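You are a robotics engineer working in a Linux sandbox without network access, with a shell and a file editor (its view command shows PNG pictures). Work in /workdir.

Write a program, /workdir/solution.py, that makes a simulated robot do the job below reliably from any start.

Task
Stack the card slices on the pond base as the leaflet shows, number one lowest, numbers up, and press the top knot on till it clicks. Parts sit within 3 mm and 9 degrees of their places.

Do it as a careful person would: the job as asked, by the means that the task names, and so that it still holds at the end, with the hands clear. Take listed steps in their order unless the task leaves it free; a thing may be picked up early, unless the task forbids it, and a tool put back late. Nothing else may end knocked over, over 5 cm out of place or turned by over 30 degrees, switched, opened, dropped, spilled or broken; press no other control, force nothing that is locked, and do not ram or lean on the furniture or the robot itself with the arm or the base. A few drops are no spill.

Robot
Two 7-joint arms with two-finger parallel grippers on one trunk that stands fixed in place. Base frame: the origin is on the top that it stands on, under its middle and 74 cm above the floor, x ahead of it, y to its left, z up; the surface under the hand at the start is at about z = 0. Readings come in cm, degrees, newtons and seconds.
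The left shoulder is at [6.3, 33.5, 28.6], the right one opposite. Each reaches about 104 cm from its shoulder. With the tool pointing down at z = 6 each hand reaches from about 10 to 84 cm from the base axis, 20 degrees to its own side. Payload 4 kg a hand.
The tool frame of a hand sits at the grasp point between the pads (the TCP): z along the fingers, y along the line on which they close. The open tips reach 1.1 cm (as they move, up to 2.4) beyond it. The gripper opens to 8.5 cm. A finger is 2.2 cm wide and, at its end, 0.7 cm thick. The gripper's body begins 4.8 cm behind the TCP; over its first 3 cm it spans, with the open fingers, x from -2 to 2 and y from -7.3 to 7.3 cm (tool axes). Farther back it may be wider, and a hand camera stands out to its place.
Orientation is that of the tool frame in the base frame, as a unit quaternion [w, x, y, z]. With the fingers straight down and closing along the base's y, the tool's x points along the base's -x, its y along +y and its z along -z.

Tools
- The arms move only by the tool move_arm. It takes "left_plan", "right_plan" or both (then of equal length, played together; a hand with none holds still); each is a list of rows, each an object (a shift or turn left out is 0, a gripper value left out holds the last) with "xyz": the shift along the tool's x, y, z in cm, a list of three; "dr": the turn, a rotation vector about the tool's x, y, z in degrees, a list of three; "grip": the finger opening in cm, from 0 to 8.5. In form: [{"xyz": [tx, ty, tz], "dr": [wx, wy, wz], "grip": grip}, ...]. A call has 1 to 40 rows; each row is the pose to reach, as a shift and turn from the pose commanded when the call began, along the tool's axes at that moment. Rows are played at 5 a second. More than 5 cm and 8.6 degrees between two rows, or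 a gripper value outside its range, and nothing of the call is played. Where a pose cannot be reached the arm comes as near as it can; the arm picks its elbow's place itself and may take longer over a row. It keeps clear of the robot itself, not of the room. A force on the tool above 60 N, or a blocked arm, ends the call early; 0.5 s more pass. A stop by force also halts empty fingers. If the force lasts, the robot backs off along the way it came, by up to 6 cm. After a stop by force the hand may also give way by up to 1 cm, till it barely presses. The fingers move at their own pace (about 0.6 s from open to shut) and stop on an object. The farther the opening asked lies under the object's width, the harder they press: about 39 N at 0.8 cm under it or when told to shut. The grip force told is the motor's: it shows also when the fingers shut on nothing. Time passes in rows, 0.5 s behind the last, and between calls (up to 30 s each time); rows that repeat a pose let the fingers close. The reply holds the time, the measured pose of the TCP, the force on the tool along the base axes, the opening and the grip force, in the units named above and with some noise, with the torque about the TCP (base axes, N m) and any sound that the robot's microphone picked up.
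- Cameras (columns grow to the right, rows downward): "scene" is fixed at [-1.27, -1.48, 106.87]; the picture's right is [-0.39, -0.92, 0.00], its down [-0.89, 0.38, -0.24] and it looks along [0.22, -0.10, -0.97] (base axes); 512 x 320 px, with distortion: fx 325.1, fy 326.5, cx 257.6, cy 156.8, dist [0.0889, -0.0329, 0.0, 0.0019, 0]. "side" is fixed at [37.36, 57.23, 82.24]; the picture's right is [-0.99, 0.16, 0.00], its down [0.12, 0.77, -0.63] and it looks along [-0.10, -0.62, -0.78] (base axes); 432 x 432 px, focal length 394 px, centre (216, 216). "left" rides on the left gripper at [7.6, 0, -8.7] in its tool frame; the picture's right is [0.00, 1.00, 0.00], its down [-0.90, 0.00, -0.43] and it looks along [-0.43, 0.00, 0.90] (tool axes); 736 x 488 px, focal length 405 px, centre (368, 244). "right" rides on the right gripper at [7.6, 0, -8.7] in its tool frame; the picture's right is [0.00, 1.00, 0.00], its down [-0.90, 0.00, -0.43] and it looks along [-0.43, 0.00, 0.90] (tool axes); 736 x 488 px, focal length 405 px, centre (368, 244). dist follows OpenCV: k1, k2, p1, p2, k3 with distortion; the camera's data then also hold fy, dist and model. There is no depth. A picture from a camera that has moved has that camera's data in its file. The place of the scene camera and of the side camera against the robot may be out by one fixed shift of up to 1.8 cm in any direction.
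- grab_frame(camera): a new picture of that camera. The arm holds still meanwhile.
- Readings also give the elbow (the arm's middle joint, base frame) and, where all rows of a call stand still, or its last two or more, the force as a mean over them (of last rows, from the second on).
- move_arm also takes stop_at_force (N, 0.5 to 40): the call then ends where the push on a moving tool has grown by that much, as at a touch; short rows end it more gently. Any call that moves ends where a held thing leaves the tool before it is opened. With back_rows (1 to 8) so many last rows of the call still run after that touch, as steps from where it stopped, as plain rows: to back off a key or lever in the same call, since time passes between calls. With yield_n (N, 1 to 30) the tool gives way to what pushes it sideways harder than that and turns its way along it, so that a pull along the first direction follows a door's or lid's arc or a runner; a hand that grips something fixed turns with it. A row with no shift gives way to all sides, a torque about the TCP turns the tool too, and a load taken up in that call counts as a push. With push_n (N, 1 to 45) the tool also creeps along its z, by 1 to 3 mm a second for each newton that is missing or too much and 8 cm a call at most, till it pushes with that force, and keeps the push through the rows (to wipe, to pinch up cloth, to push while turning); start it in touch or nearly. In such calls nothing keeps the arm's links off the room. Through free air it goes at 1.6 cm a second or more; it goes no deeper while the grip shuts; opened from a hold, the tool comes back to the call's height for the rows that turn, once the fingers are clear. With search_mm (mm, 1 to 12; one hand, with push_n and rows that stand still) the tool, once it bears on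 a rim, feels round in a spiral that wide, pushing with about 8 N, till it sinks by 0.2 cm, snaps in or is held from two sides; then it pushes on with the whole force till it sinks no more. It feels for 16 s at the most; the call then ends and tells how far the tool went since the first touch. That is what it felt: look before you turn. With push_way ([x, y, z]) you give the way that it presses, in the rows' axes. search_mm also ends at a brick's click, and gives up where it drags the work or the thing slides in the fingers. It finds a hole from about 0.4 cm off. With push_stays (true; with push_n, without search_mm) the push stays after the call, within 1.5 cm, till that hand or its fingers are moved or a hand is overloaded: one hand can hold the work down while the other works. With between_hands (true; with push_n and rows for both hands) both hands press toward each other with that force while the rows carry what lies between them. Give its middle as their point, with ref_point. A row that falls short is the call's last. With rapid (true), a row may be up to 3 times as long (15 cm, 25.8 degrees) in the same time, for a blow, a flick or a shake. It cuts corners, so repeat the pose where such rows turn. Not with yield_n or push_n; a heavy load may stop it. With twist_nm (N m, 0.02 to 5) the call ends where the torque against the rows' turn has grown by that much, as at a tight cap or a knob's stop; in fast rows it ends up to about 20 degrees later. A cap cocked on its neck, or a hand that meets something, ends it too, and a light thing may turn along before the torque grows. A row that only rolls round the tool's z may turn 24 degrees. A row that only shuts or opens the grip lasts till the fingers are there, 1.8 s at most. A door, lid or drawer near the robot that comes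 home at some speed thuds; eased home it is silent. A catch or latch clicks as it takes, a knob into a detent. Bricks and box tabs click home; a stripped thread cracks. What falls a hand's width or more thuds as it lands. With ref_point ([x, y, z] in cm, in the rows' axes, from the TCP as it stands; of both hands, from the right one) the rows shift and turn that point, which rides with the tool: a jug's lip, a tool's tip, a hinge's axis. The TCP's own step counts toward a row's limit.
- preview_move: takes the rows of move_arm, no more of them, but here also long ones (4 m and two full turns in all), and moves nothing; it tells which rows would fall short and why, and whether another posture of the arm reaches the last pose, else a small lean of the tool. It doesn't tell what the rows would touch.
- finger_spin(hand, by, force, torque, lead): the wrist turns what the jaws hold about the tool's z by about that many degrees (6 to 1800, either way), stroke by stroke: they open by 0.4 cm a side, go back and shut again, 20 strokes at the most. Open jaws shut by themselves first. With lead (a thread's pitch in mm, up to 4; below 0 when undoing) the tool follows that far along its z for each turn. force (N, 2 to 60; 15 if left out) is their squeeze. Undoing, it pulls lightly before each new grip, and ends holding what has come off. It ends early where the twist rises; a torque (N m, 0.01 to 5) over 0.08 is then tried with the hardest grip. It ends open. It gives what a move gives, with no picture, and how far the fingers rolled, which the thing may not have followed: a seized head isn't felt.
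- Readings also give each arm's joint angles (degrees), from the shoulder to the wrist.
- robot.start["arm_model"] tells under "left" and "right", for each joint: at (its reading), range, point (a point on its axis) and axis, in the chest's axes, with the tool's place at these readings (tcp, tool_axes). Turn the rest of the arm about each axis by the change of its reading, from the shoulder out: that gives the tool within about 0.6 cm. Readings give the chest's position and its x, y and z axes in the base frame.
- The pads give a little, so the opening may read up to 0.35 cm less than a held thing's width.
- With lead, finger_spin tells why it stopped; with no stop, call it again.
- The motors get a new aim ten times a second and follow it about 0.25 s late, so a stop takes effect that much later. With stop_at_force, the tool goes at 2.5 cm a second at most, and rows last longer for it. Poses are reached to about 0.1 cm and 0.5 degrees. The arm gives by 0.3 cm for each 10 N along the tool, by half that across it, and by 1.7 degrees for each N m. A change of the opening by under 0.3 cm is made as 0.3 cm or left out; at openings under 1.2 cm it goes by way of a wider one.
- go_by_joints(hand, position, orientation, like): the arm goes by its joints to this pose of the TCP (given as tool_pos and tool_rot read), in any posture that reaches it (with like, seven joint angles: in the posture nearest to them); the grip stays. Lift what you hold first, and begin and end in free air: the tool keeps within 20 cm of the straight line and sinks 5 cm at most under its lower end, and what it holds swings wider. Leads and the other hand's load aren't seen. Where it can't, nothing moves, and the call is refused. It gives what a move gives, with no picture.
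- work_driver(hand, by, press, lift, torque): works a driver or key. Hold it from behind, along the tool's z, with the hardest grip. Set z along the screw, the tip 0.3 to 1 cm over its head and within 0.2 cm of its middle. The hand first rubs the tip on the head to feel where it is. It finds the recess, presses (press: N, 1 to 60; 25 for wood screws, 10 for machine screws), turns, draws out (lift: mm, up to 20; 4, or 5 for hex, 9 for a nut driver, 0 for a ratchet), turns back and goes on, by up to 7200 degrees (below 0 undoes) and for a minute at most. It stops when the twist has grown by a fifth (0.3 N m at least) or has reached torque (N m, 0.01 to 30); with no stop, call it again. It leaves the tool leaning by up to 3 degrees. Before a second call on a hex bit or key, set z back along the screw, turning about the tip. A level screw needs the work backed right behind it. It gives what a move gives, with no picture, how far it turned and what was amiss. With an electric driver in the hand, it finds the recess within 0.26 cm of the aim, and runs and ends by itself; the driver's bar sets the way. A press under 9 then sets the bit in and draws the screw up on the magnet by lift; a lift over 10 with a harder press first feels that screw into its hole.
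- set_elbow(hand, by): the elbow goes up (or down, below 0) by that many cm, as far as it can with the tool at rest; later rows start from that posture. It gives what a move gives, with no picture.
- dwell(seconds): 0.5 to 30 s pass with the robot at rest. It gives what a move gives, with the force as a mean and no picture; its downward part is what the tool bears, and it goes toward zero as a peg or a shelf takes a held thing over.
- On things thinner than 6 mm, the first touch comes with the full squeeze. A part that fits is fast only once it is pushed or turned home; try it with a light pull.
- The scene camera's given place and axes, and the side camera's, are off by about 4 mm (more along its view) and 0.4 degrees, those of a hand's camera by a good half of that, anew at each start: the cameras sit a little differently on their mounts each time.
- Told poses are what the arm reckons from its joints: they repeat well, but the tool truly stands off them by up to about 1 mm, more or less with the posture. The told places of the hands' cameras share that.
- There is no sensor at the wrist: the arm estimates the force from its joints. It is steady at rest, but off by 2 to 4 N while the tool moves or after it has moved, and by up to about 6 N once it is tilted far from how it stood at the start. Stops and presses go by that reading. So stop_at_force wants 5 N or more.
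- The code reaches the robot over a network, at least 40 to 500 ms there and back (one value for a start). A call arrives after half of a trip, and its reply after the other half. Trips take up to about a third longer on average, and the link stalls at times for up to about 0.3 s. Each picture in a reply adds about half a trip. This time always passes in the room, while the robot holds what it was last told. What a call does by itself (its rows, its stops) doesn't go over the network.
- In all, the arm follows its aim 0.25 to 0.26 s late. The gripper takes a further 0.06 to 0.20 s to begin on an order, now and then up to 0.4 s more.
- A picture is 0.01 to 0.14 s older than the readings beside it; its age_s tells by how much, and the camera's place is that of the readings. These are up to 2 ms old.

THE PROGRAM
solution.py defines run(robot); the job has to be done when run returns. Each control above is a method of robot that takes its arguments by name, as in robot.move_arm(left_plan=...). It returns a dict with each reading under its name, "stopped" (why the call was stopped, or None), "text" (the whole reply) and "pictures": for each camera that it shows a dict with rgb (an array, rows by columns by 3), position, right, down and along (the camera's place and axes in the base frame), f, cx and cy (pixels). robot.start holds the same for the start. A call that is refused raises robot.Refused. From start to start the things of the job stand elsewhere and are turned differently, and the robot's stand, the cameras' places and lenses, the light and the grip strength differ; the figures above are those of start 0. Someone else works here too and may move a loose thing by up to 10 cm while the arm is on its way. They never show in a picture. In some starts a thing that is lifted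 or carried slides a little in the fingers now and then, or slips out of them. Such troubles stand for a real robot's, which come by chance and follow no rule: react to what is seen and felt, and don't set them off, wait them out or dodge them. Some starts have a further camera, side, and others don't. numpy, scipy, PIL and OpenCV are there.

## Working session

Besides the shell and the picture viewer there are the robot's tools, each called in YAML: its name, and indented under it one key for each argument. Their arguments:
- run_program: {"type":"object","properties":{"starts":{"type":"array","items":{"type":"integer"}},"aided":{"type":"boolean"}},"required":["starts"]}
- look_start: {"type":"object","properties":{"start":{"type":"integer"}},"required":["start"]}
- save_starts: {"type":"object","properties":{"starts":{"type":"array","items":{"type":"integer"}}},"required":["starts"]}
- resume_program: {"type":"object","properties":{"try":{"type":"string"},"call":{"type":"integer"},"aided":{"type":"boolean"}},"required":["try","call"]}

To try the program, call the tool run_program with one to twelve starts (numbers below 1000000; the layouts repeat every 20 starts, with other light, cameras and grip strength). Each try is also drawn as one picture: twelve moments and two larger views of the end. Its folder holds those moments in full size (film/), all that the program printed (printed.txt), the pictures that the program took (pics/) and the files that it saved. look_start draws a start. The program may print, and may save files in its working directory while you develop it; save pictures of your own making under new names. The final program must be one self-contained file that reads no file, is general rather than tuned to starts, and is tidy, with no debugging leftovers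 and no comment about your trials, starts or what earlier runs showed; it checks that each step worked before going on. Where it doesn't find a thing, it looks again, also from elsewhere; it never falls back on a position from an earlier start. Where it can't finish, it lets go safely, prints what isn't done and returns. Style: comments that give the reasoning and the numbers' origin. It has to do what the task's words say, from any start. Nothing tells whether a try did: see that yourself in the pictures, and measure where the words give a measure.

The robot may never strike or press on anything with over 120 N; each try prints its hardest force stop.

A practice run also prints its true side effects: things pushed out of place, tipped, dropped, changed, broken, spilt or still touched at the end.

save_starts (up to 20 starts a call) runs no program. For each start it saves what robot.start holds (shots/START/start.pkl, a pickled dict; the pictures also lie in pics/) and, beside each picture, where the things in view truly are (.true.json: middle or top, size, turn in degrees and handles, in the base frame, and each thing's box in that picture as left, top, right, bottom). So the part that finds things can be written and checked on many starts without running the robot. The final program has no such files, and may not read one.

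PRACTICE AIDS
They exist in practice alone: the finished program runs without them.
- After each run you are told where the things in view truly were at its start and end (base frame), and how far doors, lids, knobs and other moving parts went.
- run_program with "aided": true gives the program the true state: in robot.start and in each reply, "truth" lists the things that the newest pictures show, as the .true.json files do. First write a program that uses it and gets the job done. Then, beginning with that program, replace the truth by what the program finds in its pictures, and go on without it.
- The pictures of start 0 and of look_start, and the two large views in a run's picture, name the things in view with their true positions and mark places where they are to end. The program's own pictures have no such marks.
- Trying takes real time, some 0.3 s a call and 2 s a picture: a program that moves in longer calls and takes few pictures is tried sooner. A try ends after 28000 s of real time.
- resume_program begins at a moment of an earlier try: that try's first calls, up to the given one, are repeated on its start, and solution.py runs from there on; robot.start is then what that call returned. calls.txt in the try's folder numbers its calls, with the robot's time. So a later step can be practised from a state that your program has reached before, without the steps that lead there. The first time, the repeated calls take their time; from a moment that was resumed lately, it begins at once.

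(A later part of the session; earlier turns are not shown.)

run_program:
  starts: [0,4,5,7,9,10,15,16,17,18]
  aided: true

```text
start 0: the program ran to its end; ended at 179 s after 74 calls; force stops 0; side effects: none; picture: runs/008_start0/film.png
truly, at the start (base frame, cm): body slice middle [17.4, 10.0, 1.4], turned -90.0 degrees; body slice middle [36.9, -22.5, 1.4], turned -90.0 degrees; body slice middle [17.4, -22.5, 1.4], turned -90.0 degrees; body slice middle [38.3, 4.5, 1.4], turned -161.0 degrees; body slice middle [27.4, -22.5, 1.4], turned -90.0 degrees; body slice middle [27.4, 10.0, 1.4], turned -90.0 degrees; neck slice middle [25.4, -43.9, 0.5], turned 28.0 degrees; head slice middle [18.1, 32.5, 0.5], turned 57.0 degrees; beak slice middle [38.5, 32.3, 0.5], turned -65.0 degrees; eye slice middle [20.4, -34.5, 1.4], turned 130.0 degrees; head slice middle [36.4, 20.0, 1.4], turned -29.0 degrees; head slice middle [29.8, -33.1, 1.4], turned 100.0 degrees; top knot middle [45.3, 13.2, 0.9], turned 59.0 degrees; duck model leaflet middle [56.9, -6.0, 13.3], turned -90.0 degrees; duck model board middle [27.4, -6.0, 0.5], turned -90.0 degrees; pond base middle [22.9, -6.0, 8.6], turned -90.0 degrees
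truly, at the end (base frame, cm): body slice middle [24.0, -7.0, 6.8], turned 120.0 degrees; body slice middle [36.9, -22.5, 1.4], turned -90.0 degrees; body slice middle [17.4, -22.5, 1.4], turned -90.0 degrees; body slice middle [38.3, 4.5, 1.4], turned -161.0 degrees; body slice middle [27.4, -22.5, 1.4], turned -90.0 degrees; body slice middle [27.4, 10.0, 1.4], turned -90.0 degrees; neck slice middle [25.4, -43.9, 0.5], turned 28.0 degrees; head slice middle [18.1, 32.5, 0.5], turned 57.0 degrees; beak slice middle [38.5, 32.3, 0.5], turned -65.0 degrees; eye slice middle [20.4, -34.5, 1.4], turned 130.0 degrees; head slice middle [36.4, 20.0, 1.4], turned -29.0 degrees; head slice middle [29.8, -33.1, 1.4], turned 100.0 degrees; top knot middle [45.3, 13.2, 0.9], turned 59.0 degrees

start 4: the program ran to its end; ended at 619 s after 413 calls; force stops 0; side effects: none; picture: runs/008_start4/film.png
truly, at the start (base frame, cm): body slice middle [27.4, 10.0, 1.4], turned -90.0 degrees; body slice middle [46.9, -22.5, 1.4], turned -90.0 degrees; body slice middle [27.4, -22.5, 1.4], turned -90.0 degrees; body slice middle [46.6, 13.5, 1.4], turned 95.0 degrees; body slice middle [37.4, -22.5, 1.4], turned -90.0 degrees; body slice middle [37.4, 10.0, 1.4], turned -90.0 degrees; neck slice middle [45.8, -37.5, 1.4], turned 28.0 degrees; head slice middle [20.5, 33.0, 0.5], turned -79.0 degrees; beak slice middle [51.1, 24.7, 1.4], turned -36.0 degrees; eye slice middle [28.6, -36.0, 1.4], turned 88.0 degrees; head slice middle [43.0, 27.6, 1.2], turned -112.0 degrees; head slice middle [48.1, -43.5, 0.5], turned 60.0 degrees; top knot middle [55.0, 9.8, 0.9], turned 33.0 degrees; duck model leaflet middle [66.9, -6.0, 13.3], turned -90.0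 degrees; pond base middle [32.9, -6.0, 8.6], turned -90.0 degrees; duck model board middle [37.4, -6.0, 0.5], turned -90.0 degrees
truly, at the end (base frame, cm): body slice middle [33.0, -5.4, 3.6], turned -90.0 degrees; body slice middle [32.9, -5.6, 4.6], turned -90.0 degrees; body slice middle [33.0, -5.7, 5.6], turned -90.0 degrees; body slice middle [33.0, -6.2, 6.6], turned -90.0 degrees; body slice middle [33.0, -6.7, 7.6], turned -90.0 degrees; body slice middle [33.0, -7.2, 8.6], turned -90.0 degrees; neck slice middle [33.0, -3.1, 9.6], turned -90.0 degrees; head slice middle [33.0, -3.1, 10.6], turned -90.0 degrees; beak slice middle [33.0, -2.3, 11.5], turned -90.0 degrees; eye slice middle [33.0, -3.1, 12.5], turned -90.0 degrees; head slice middle [32.9, -3.1, 13.5], turned -90.0 degrees; head slice middle [33.0, -3.1, 14.5], turned -90.0 degrees; top knot middle [32.9, -3.2, 16.4], turned 10.0 degrees

start 5: the program ran to its end; ended at 266 s after 95 calls; force stops 0; side effects: none; picture: runs/008_start5/film.png
truly, at the start (base frame, cm): body slice middle [17.4, 30.0, 1.4], turned -90.0 degrees; body slice middle [36.9, -2.5, 1.4], turned -90.0 degrees; body slice middle [17.4, -2.5, 1.4], turned -90.0 degrees; body slice middle [42.5, 14.5, 1.4], turned -91.0 degrees; body slice middle [27.4, -2.5, 1.4], turned -90.0 degrees; body slice middle [27.4, 30.0, 1.4], turned -90.0 degrees; neck slice middle [34.5, -17.8, 1.4], turned 87.0 degrees; head slice middle [19.1, 52.7, 0.5], turned 117.0 degrees; beak slice middle [39.2, 49.3, 0.9], turned -155.0 degrees; eye slice middle [5.1, -16.2, 0.5], turned 38.0 degrees; head slice middle [35.3, 39.3, 1.4], turned 15.0 degrees; head slice middle [26.7, -24.0, 0.5], turned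 -86.0 degrees; top knot middle [45.2, -3.3, 0.9], turned -35.0 degrees; duck model leaflet middle [56.9, 14.0, 13.3], turned -90.0 degrees; duck model board middle [27.4, 14.0, 0.5], turned -90.0 degrees; pond base middle [22.9, 14.0, 8.6], turned -90.0 degrees
truly, at the end (base frame, cm): body slice middle [25.9, 36.9, 2.9], turned -126.0 degrees; body slice middle [36.9, -2.5, 1.4], turned -90.0 degrees; body slice middle [17.4, -2.5, 1.4], turned -90.0 degrees; body slice middle [42.5, 14.5, 1.4], turned -91.0 degrees; body slice middle [27.4, -2.5, 1.4], turned -90.0 degrees; body slice middle [27.4, 30.0, 1.4], turned -90.0 degrees; neck slice middle [34.5, -17.8, 1.4], turned 87.0 degrees; head slice middle [19.1, 52.7, 0.5], turned 117.0 degrees; beak slice middle [39.2, 49.3, 0.9], turned -155.0 degrees; eye slice middle [5.1, -16.2, 0.5], turned 38.0 degrees; head slice middle [35.3, 39.3, 1.4], turned 15.0 degrees; head slice middle [26.7, -24.0, 0.5], turned -86.0 degrees; top knot middle [45.2, -3.3, 0.9], turned -35.0 degrees; duck model leaflet middle [56.9, 14.0, 13.3], turned -90.0 degrees

start 7: the program ran to its end; ended at 194 s after 100 calls; force stops 0; side effects: none; picture: runs/008_start7/film.png
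truly, at the start (base frame, cm): body slice middle [22.4, 30.0, 1.4], turned -90.0 degrees; body slice middle [41.9, -2.5, 1.4], turned -90.0 degrees; body slice middle [22.4, -2.5, 1.4], turned -90.0 degrees; body slice middle [41.9, 30.0, 1.4], turned -90.0 degrees; body slice middle [32.4, -2.5, 1.4], turned -90.0 degrees; body slice middle [32.4, 30.0, 1.4], turned -90.0 degrees; neck slice middle [42.3, -23.8, 0.5], turned -138.0 degrees; head slice middle [22.4, 42.0, 1.4], turned -90.0 degrees; beak slice middle [38.2, 43.1, 1.4], turned 103.0 degrees; eye slice middle [16.4, -17.5, 1.2], turned -27.0 degrees; head slice middle [27.9, 50.8, 0.5], turned 103.0 degrees; head slice middle [43.5, -14.5, 1.4], turned 33.0 degrees; top knot middle [49.5, 23.2, 0.9], turned -4.0 degrees; duck model leaflet middle [61.9, 14.0, 13.3], turned -90.0 degrees; pond base middle [27.9, 14.0, 8.6], turned -90.0 degrees; duck model board middle [32.4, 14.0, 0.5], turned -90.0 degrees
truly, at the end (base frame, cm): body slice middle [28.3, 15.3, 3.6], turned -90.0 degrees; body slice middle [28.3, 15.2, 4.6], turned -90.0 degrees; body slice middle [28.2, 13.8, 9.8], turned -122.0 degrees; body slice middle [41.9, 30.0, 1.4], turned -90.0 degrees; body slice middle [32.4, -2.5, 1.4], turned -90.0 degrees; body slice middle [32.4, 30.0, 1.4], turned -90.0 degrees; neck slice middle [42.3, -23.8, 0.5], turned -138.0 degrees; head slice middle [22.4, 42.0, 1.4], turned -90.0 degrees; beak slice middle [38.2, 43.1, 1.4], turned 103.0 degrees; eye slice middle [16.4, -17.5, 1.2], turned -27.0 degrees; head slice middle [27.9, 50.8, 0.5], turned 103.0 degrees; head slice middle [43.5, -14.5, 1.4], turned 33.0 degrees; top knot middle [49.5, 23.2, 0.9], turned -4.0 degrees; duck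 model leaflet middle [61.9, 14.0, 13.3], turned -90.0 degrees

start 9: the program ran to its end; ended at 153 s after 66 calls; force stops 0; side effects: none; picture: runs/008_start9/film.png
truly, at the start (base frame, cm): body slice middle [17.4, 30.0, 1.4], turned -90.0 degrees; body slice middle [36.9, -2.5, 1.4], turned -90.0 degrees; body slice middle [17.4, -2.5, 1.4], turned -90.0 degrees; body slice middle [37.8, 21.6, 1.4], turned -179.0 degrees; body slice middle [27.4, -2.5, 1.4], turned -90.0 degrees; body slice middle [27.4, 30.0, 1.4], turned -90.0 degrees; neck slice middle [44.3, -17.8, 1.0], turned 119.0 degrees; head slice middle [17.4, 42.0, 1.4], turned -90.0 degrees; beak slice middle [44.3, 43.1, 1.1], turned -26.0 degrees; eye slice middle [19.1, -12.0, 1.4], turned 92.0 degrees; head slice middle [35.8, 42.3, 1.4], turned -19.0 degrees; head slice middle [43.3, -9.4, 1.2], turned 98.0 degrees; top knot middle [44.6, 11.1, 0.9], turned -107.0 degrees; duck model leaflet middle [56.9, 14.0, 13.3], turned -90.0 degrees; duck model board middle [27.4, 14.0, 0.5], turned -90.0 degrees; pond base middle [22.9, 14.0, 8.6], turned -90.0 degrees
truly, at the end (base frame, cm): body slice middle [14.1, 14.2, 3.5], turned 8.0 degrees; body slice middle [36.9, -2.5, 1.4], turned -90.0 degrees; body slice middle [17.4, -2.5, 1.4], turned -90.0 degrees; body slice middle [37.8, 21.6, 1.4], turned -179.0 degrees; body slice middle [27.4, -2.5, 1.4], turned -90.0 degrees; body slice middle [27.4, 30.0, 1.4], turned -90.0 degrees; neck slice middle [44.3, -17.8, 1.0], turned 119.0 degrees; head slice middle [17.2, 42.2, 1.4], turned -90.0 degrees; beak slice middle [44.3, 43.1, 1.1], turned -26.0 degrees; eye slice middle [19.1, -12.0, 1.4], turned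 92.0 degrees; head slice middle [35.8, 42.3, 1.4], turned -19.0 degrees; head slice middle [43.3, -9.4, 1.2], turned 98.0 degrees; top knot middle [44.6, 11.1, 0.9], turned -107.0 degrees; pond base middle [22.9, 14.0, 8.6], turned -90.0 degrees; duck model board middle [27.4, 14.0, 0.5], turned -90.0 degrees; duck model leaflet middle [56.9, 14.0, 13.3], turned -90.0 degrees

start 10: the program ran to its end; ended at 199 s after 82 calls; force stops 0; side effects: none; picture: runs/008_start10/film.png
truly, at the start (base frame, cm): body slice middle [22.4, 15.0, 1.4], turned -90.0 degrees; body slice middle [48.2, -17.6, 1.3], turned 89.0 degrees; body slice middle [22.4, -17.5, 1.4], turned -90.0 degrees; body slice middle [43.4, 14.9, 1.4], turned 78.0 degrees; body slice middle [32.4, -17.5, 1.4], turned -90.0 degrees; body slice middle [32.4, 15.0, 1.4], turned -90.0 degrees; neck slice middle [39.4, -40.2, 0.5], turned 140.0 degrees; head slice middle [22.4, 27.0, 1.4], turned -90.0 degrees; beak slice middle [45.0, 32.2, 1.4], turned 166.0 degrees; eye slice middle [25.2, -29.1, 1.4], turned -69.0 degrees; head slice middle [33.3, 37.6, 0.5], turned -68.0 degrees; head slice middle [48.3, -39.0, 0.5], turned -82.0 degrees; top knot middle [47.6, -0.3, 1.8], turned 92.0 degrees; pond base middle [27.9, -1.0, 8.6], turned -90.0 degrees; duck model board middle [32.4, -1.0, 0.5], turned -90.0 degrees; duck model leaflet middle [61.9, -1.0, 13.3], turned -90.0 degrees
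truly, at the end (base frame, cm): body slice middle [27.9, -0.5, 3.6], turned -90.0 degrees; body slice middle [48.2, -17.6, 1.3], turned 89.0 degrees; body slice middle [22.4, -17.5, 1.4], turned -90.0 degrees; body slice middle [43.4, 14.9, 1.4], turned 78.0 degrees; body slice middle [32.4, -17.5, 1.4], turned -90.0 degrees; body slice middle [32.4, 15.0, 1.4], turned -90.0 degrees; neck slice middle [39.4, -40.2, 0.5], turned 140.0 degrees; head slice middle [22.4, 27.0, 1.4], turned -90.0 degrees; beak slice middle [45.0, 32.2, 1.4], turned 166.0 degrees; eye slice middle [25.2, -29.1, 1.4], turned -69.0 degrees; head slice middle [33.3, 37.6, 0.5], turned -68.0 degrees; head slice middle [48.3, -39.0, 0.5], turned -82.0 degrees; top knot middle [47.2, -0.3, 1.8], turned 173.0 degrees

start 15: the program ran to its end; ended at 534 s after 368 calls; force stops 0; side effects: none; picture: runs/008_start15/film.png
truly, at the start (base frame, cm): body slice middle [22.4, 25.0, 1.4], turned -90.0 degrees; body slice middle [41.9, -7.5, 1.4], turned -90.0 degrees; body slice middle [22.4, -7.5, 1.4], turned -90.0 degrees; body slice middle [44.7, 18.1, 1.4], turned -64.0 degrees; body slice middle [32.4, -7.5, 1.4], turned -90.0 degrees; body slice middle [48.5, -5.1, 1.2], turned 83.0 degrees; neck slice middle [41.1, -27.8, 0.5], turned 8.0 degrees; head slice middle [22.4, 37.0, 1.4], turned -90.0 degrees; beak slice middle [44.5, 48.6, 0.5], turned -51.0 degrees; eye slice middle [17.4, -22.8, 1.4], turned -131.0 degrees; head slice middle [40.5, 32.4, 1.4], turned -33.0 degrees; head slice middle [45.5, -19.6, 1.4], turned -1.0 degrees; top knot middle [45.6, 7.1, 1.8], turned -121.0 degrees; duck model leaflet middle [61.9, 9.0, 13.3], turned -90.0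 degrees; duck model board middle [32.4, 9.0, 0.5], turned -90.0 degrees; pond base middle [27.9, 9.0, 8.6], turned -90.0 degrees
truly, at the end (base frame, cm): body slice middle [28.0, 9.6, 3.6], turned -90.0 degrees; body slice middle [28.0, 9.5, 4.6], turned -90.0 degrees; body slice middle [27.9, 9.2, 5.6], turned -90.0 degrees; body slice middle [28.0, 8.7, 6.6], turned -90.0 degrees; body slice middle [28.0, 8.2, 7.6], turned -89.0 degrees; body slice middle [28.0, 7.8, 8.6], turned -89.0 degrees; neck slice middle [27.9, 11.9, 9.6], turned -89.0 degrees; head slice middle [27.9, 11.8, 10.6], turned -91.0 degrees; beak slice middle [28.0, 12.7, 11.5], turned -90.0 degrees; eye slice middle [27.9, 11.9, 12.5], turned -90.0 degrees; head slice middle [27.9, 11.9, 13.5], turned -90.0 degrees; head slice middle [28.0, 11.9, 14.5], turned -90.0 degrees; top knot middle [27.9, 11.8, 16.4], turned 100.0 degrees

start 16: the program ran to its end; ended at 231 s after 148 calls; force stops 0; side effects: none; picture: runs/008_start16/film.png
truly, at the start (base frame, cm): body slice middle [22.4, 25.0, 1.4], turned -90.0 degrees; body slice middle [41.9, -7.5, 1.4], turned -90.0 degrees; body slice middle [22.4, -7.5, 1.4], turned -90.0 degrees; body slice middle [41.9, 25.0, 1.4], turned -90.0 degrees; body slice middle [32.4, -7.5, 1.4], turned -90.0 degrees; body slice middle [32.4, 25.0, 1.4], turned -90.0 degrees; neck slice middle [35.4, -19.6, 1.4], turned -54.0 degrees; head slice middle [22.4, 37.0, 1.4], turned -90.0 degrees; beak slice middle [49.8, 37.5, 1.0], turned 89.0 degrees; eye slice middle [24.8, -20.9, 1.4], turned 28.0 degrees; head slice middle [41.3, 44.0, 1.0], turned 22.0 degrees; head slice middle [34.5, -27.9, 0.5], turned 10.0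 degrees; top knot middle [50.5, 1.9, 0.9], turned -41.0 degrees; duck model leaflet middle [61.7, 9.9, 13.3], turned -91.0 degrees; duck model board middle [32.4, 9.0, 0.5], turned -90.0 degrees; pond base middle [27.9, 9.0, 8.6], turned -90.0 degrees
truly, at the end (base frame, cm): body slice middle [27.7, 31.8, 1.4], turned -90.0 degrees; body slice middle [41.9, -7.5, 1.4], turned -90.0 degrees; body slice middle [22.4, -7.5, 1.4], turned -90.0 degrees; body slice middle [41.9, 25.0, 1.4], turned -90.0 degrees; body slice middle [32.4, -7.5, 1.4], turned -90.0 degrees; body slice middle [32.4, 25.0, 1.4], turned -90.0 degrees; neck slice middle [35.4, -19.6, 1.4], turned -54.0 degrees; head slice middle [22.4, 37.0, 1.4], turned -90.0 degrees; beak slice middle [49.8, 37.5, 1.0], turned 89.0 degrees; eye slice middle [24.8, -20.9, 1.4], turned 28.0 degrees; head slice middle [41.3, 44.0, 1.0], turned 22.0 degrees; head slice middle [34.5, -27.9, 0.5], turned 10.0 degrees; top knot middle [50.5, 1.9, 0.9], turned -41.0 degrees

start 17: the program ran to its end; ended at 566 s after 347 calls; force stops 0; side effects: none; picture: runs/008_start17/film.png
truly, at the start (base frame, cm): body slice middle [17.4, 25.0, 1.4], turned -90.0 degrees; body slice middle [36.9, -7.5, 1.4], turned -90.0 degrees; body slice middle [17.4, -7.5, 1.4], turned -90.0 degrees; body slice middle [39.2, 22.3, 1.4], turned 17.0 degrees; body slice middle [27.4, -7.5, 1.4], turned -90.0 degrees; body slice middle [27.4, 25.0, 1.4], turned -90.0 degrees; neck slice middle [41.2, -19.8, 1.4], turned 8.0 degrees; head slice middle [15.0, 46.5, 0.5], turned -64.0 degrees; beak slice middle [41.5, 34.6, 1.4], turned -93.0 degrees; eye slice middle [19.5, -22.8, 1.4], turned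 -66.0 degrees; head slice middle [33.8, 47.9, 0.5], turned 103.0 degrees; head slice middle [28.9, -18.6, 1.4], turned -36.0 degrees; top knot middle [46.2, -4.2, 0.9], turned 25.0 degrees; duck model leaflet middle [56.9, 9.0, 13.3], turned -90.0 degrees; duck model board middle [27.4, 9.0, 0.5], turned -90.0 degrees; pond base middle [22.9, 9.0, 8.6], turned -90.0 degrees
truly, at the end (base frame, cm): body slice middle [23.0, 9.5, 3.6], turned -90.0 degrees; body slice middle [23.0, 9.4, 4.6], turned -90.0 degrees; body slice middle [23.0, 9.2, 5.6], turned -90.0 degrees; body slice middle [22.9, 8.7, 6.6], turned -90.0 degrees; body slice middle [23.0, 8.2, 7.6], turned -90.0 degrees; body slice middle [23.0, 7.8, 8.6], turned -90.0 degrees; neck slice middle [23.0, 11.8, 9.6], turned -90.0 degrees; head slice middle [23.0, 11.8, 10.6], turned -90.0 degrees; beak slice middle [23.0, 12.7, 11.5], turned -93.0 degrees; eye slice middle [22.9, 11.9, 12.5], turned -89.0 degrees; head slice middle [22.9, 11.9, 13.5], turned -90.0 degrees; head slice middle [23.0, 11.9, 14.5], turned -90.0 degrees; top knot middle [22.9, 11.8, 16.4], turned 155.0 degrees

start 18: the program ran to its end; ended at 574 s after 382 calls; force stops 0; side effects: none; picture: runs/008_start18/film.png
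truly, at the start (base frame, cm): body slice middle [22.4, 15.0, 1.4], turned -90.0 degrees; body slice middle [41.9, -17.5, 1.4], turned -90.0 degrees; body slice middle [22.4, -17.5, 1.4], turned -90.0 degrees; body slice middle [39.3, 10.6, 1.4], turned -87.0 degrees; body slice middle [32.4, -17.5, 1.4], turned -90.0 degrees; body slice middle [32.4, 15.0, 1.4], turned -90.0 degrees; neck slice middle [47.4, -39.8, 0.5], turned -23.0 degrees; head slice middle [22.4, 27.0, 1.4], turned -90.0 degrees; beak slice middle [49.0, 31.9, 1.1], turned 60.0 degrees; eye slice middle [27.4, -31.7, 1.4], turned -110.0 degrees; head slice middle [32.4, 27.0, 1.4], turned -90.0 degrees; head slice middle [32.0, -39.8, 0.5], turned 65.0 degrees; top knot middle [49.4, -23.4, 0.9], turned -80.0 degrees; duck model leaflet middle [61.9, -1.0, 13.3], turned -90.0 degrees; duck model board middle [32.4, -1.0, 0.5], turned -90.0 degrees; pond base middle [27.9, -1.0, 8.6], turned -90.0 degrees
truly, at the end (base frame, cm): body slice middle [28.0, -0.5, 3.6], turned -90.0 degrees; body slice middle [27.9, -0.6, 4.6], turned -90.0 degrees; body slice middle [27.9, -0.8, 5.6], turned -90.0 degrees; body slice middle [27.9, -1.3, 6.6], turned -90.0 degrees; body slice middle [28.0, -1.8, 7.6], turned -90.0 degrees; body slice middle [28.0, -2.2, 8.6], turned -90.0 degrees; neck slice middle [28.0, 1.9, 9.6], turned -90.0 degrees; head slice middle [28.0, 1.9, 10.6], turned -90.0 degrees; beak slice middle [27.9, 2.7, 11.5], turned -88.0 degrees; eye slice middle [28.0, 1.9, 12.5], turned -90.0 degrees; head slice middle [28.0, 1.8, 13.5], turned -90.0 degrees; head slice middle [27.9, 1.8, 14.5], turned -88.0 degrees; top knot middle [27.9, 1.8, 16.4], turned -130.0 degrees
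```

```bash
cd /workdir; ls; ls runs; wc -l parts/*
```

```text
dev
parts
pics
runs
shots
solution.py
start0
tmp
002_start0
003_start0
004_start23
004_start29
005_start25
005_start26
005_start27
005_start30
005_start33
005_start35
006_start1
006_start14
006_start2
007_start1
007_start11
007_start12
007_start2
007_start3
007_start9
008_start0
008_start10
008_start15
008_start16
008_start17
008_start18
008_start4
008_start5
008_start7
008_start9
   95 parts/10_geom.py
  150 parts/20_kit.py
  315 parts/30_view.py
  309 parts/40_find.py
  149 parts/50_world.py
  250 parts/60_arm.py
  210 parts/70_plan.py
  420 parts/80_job.py
 1898 total
```

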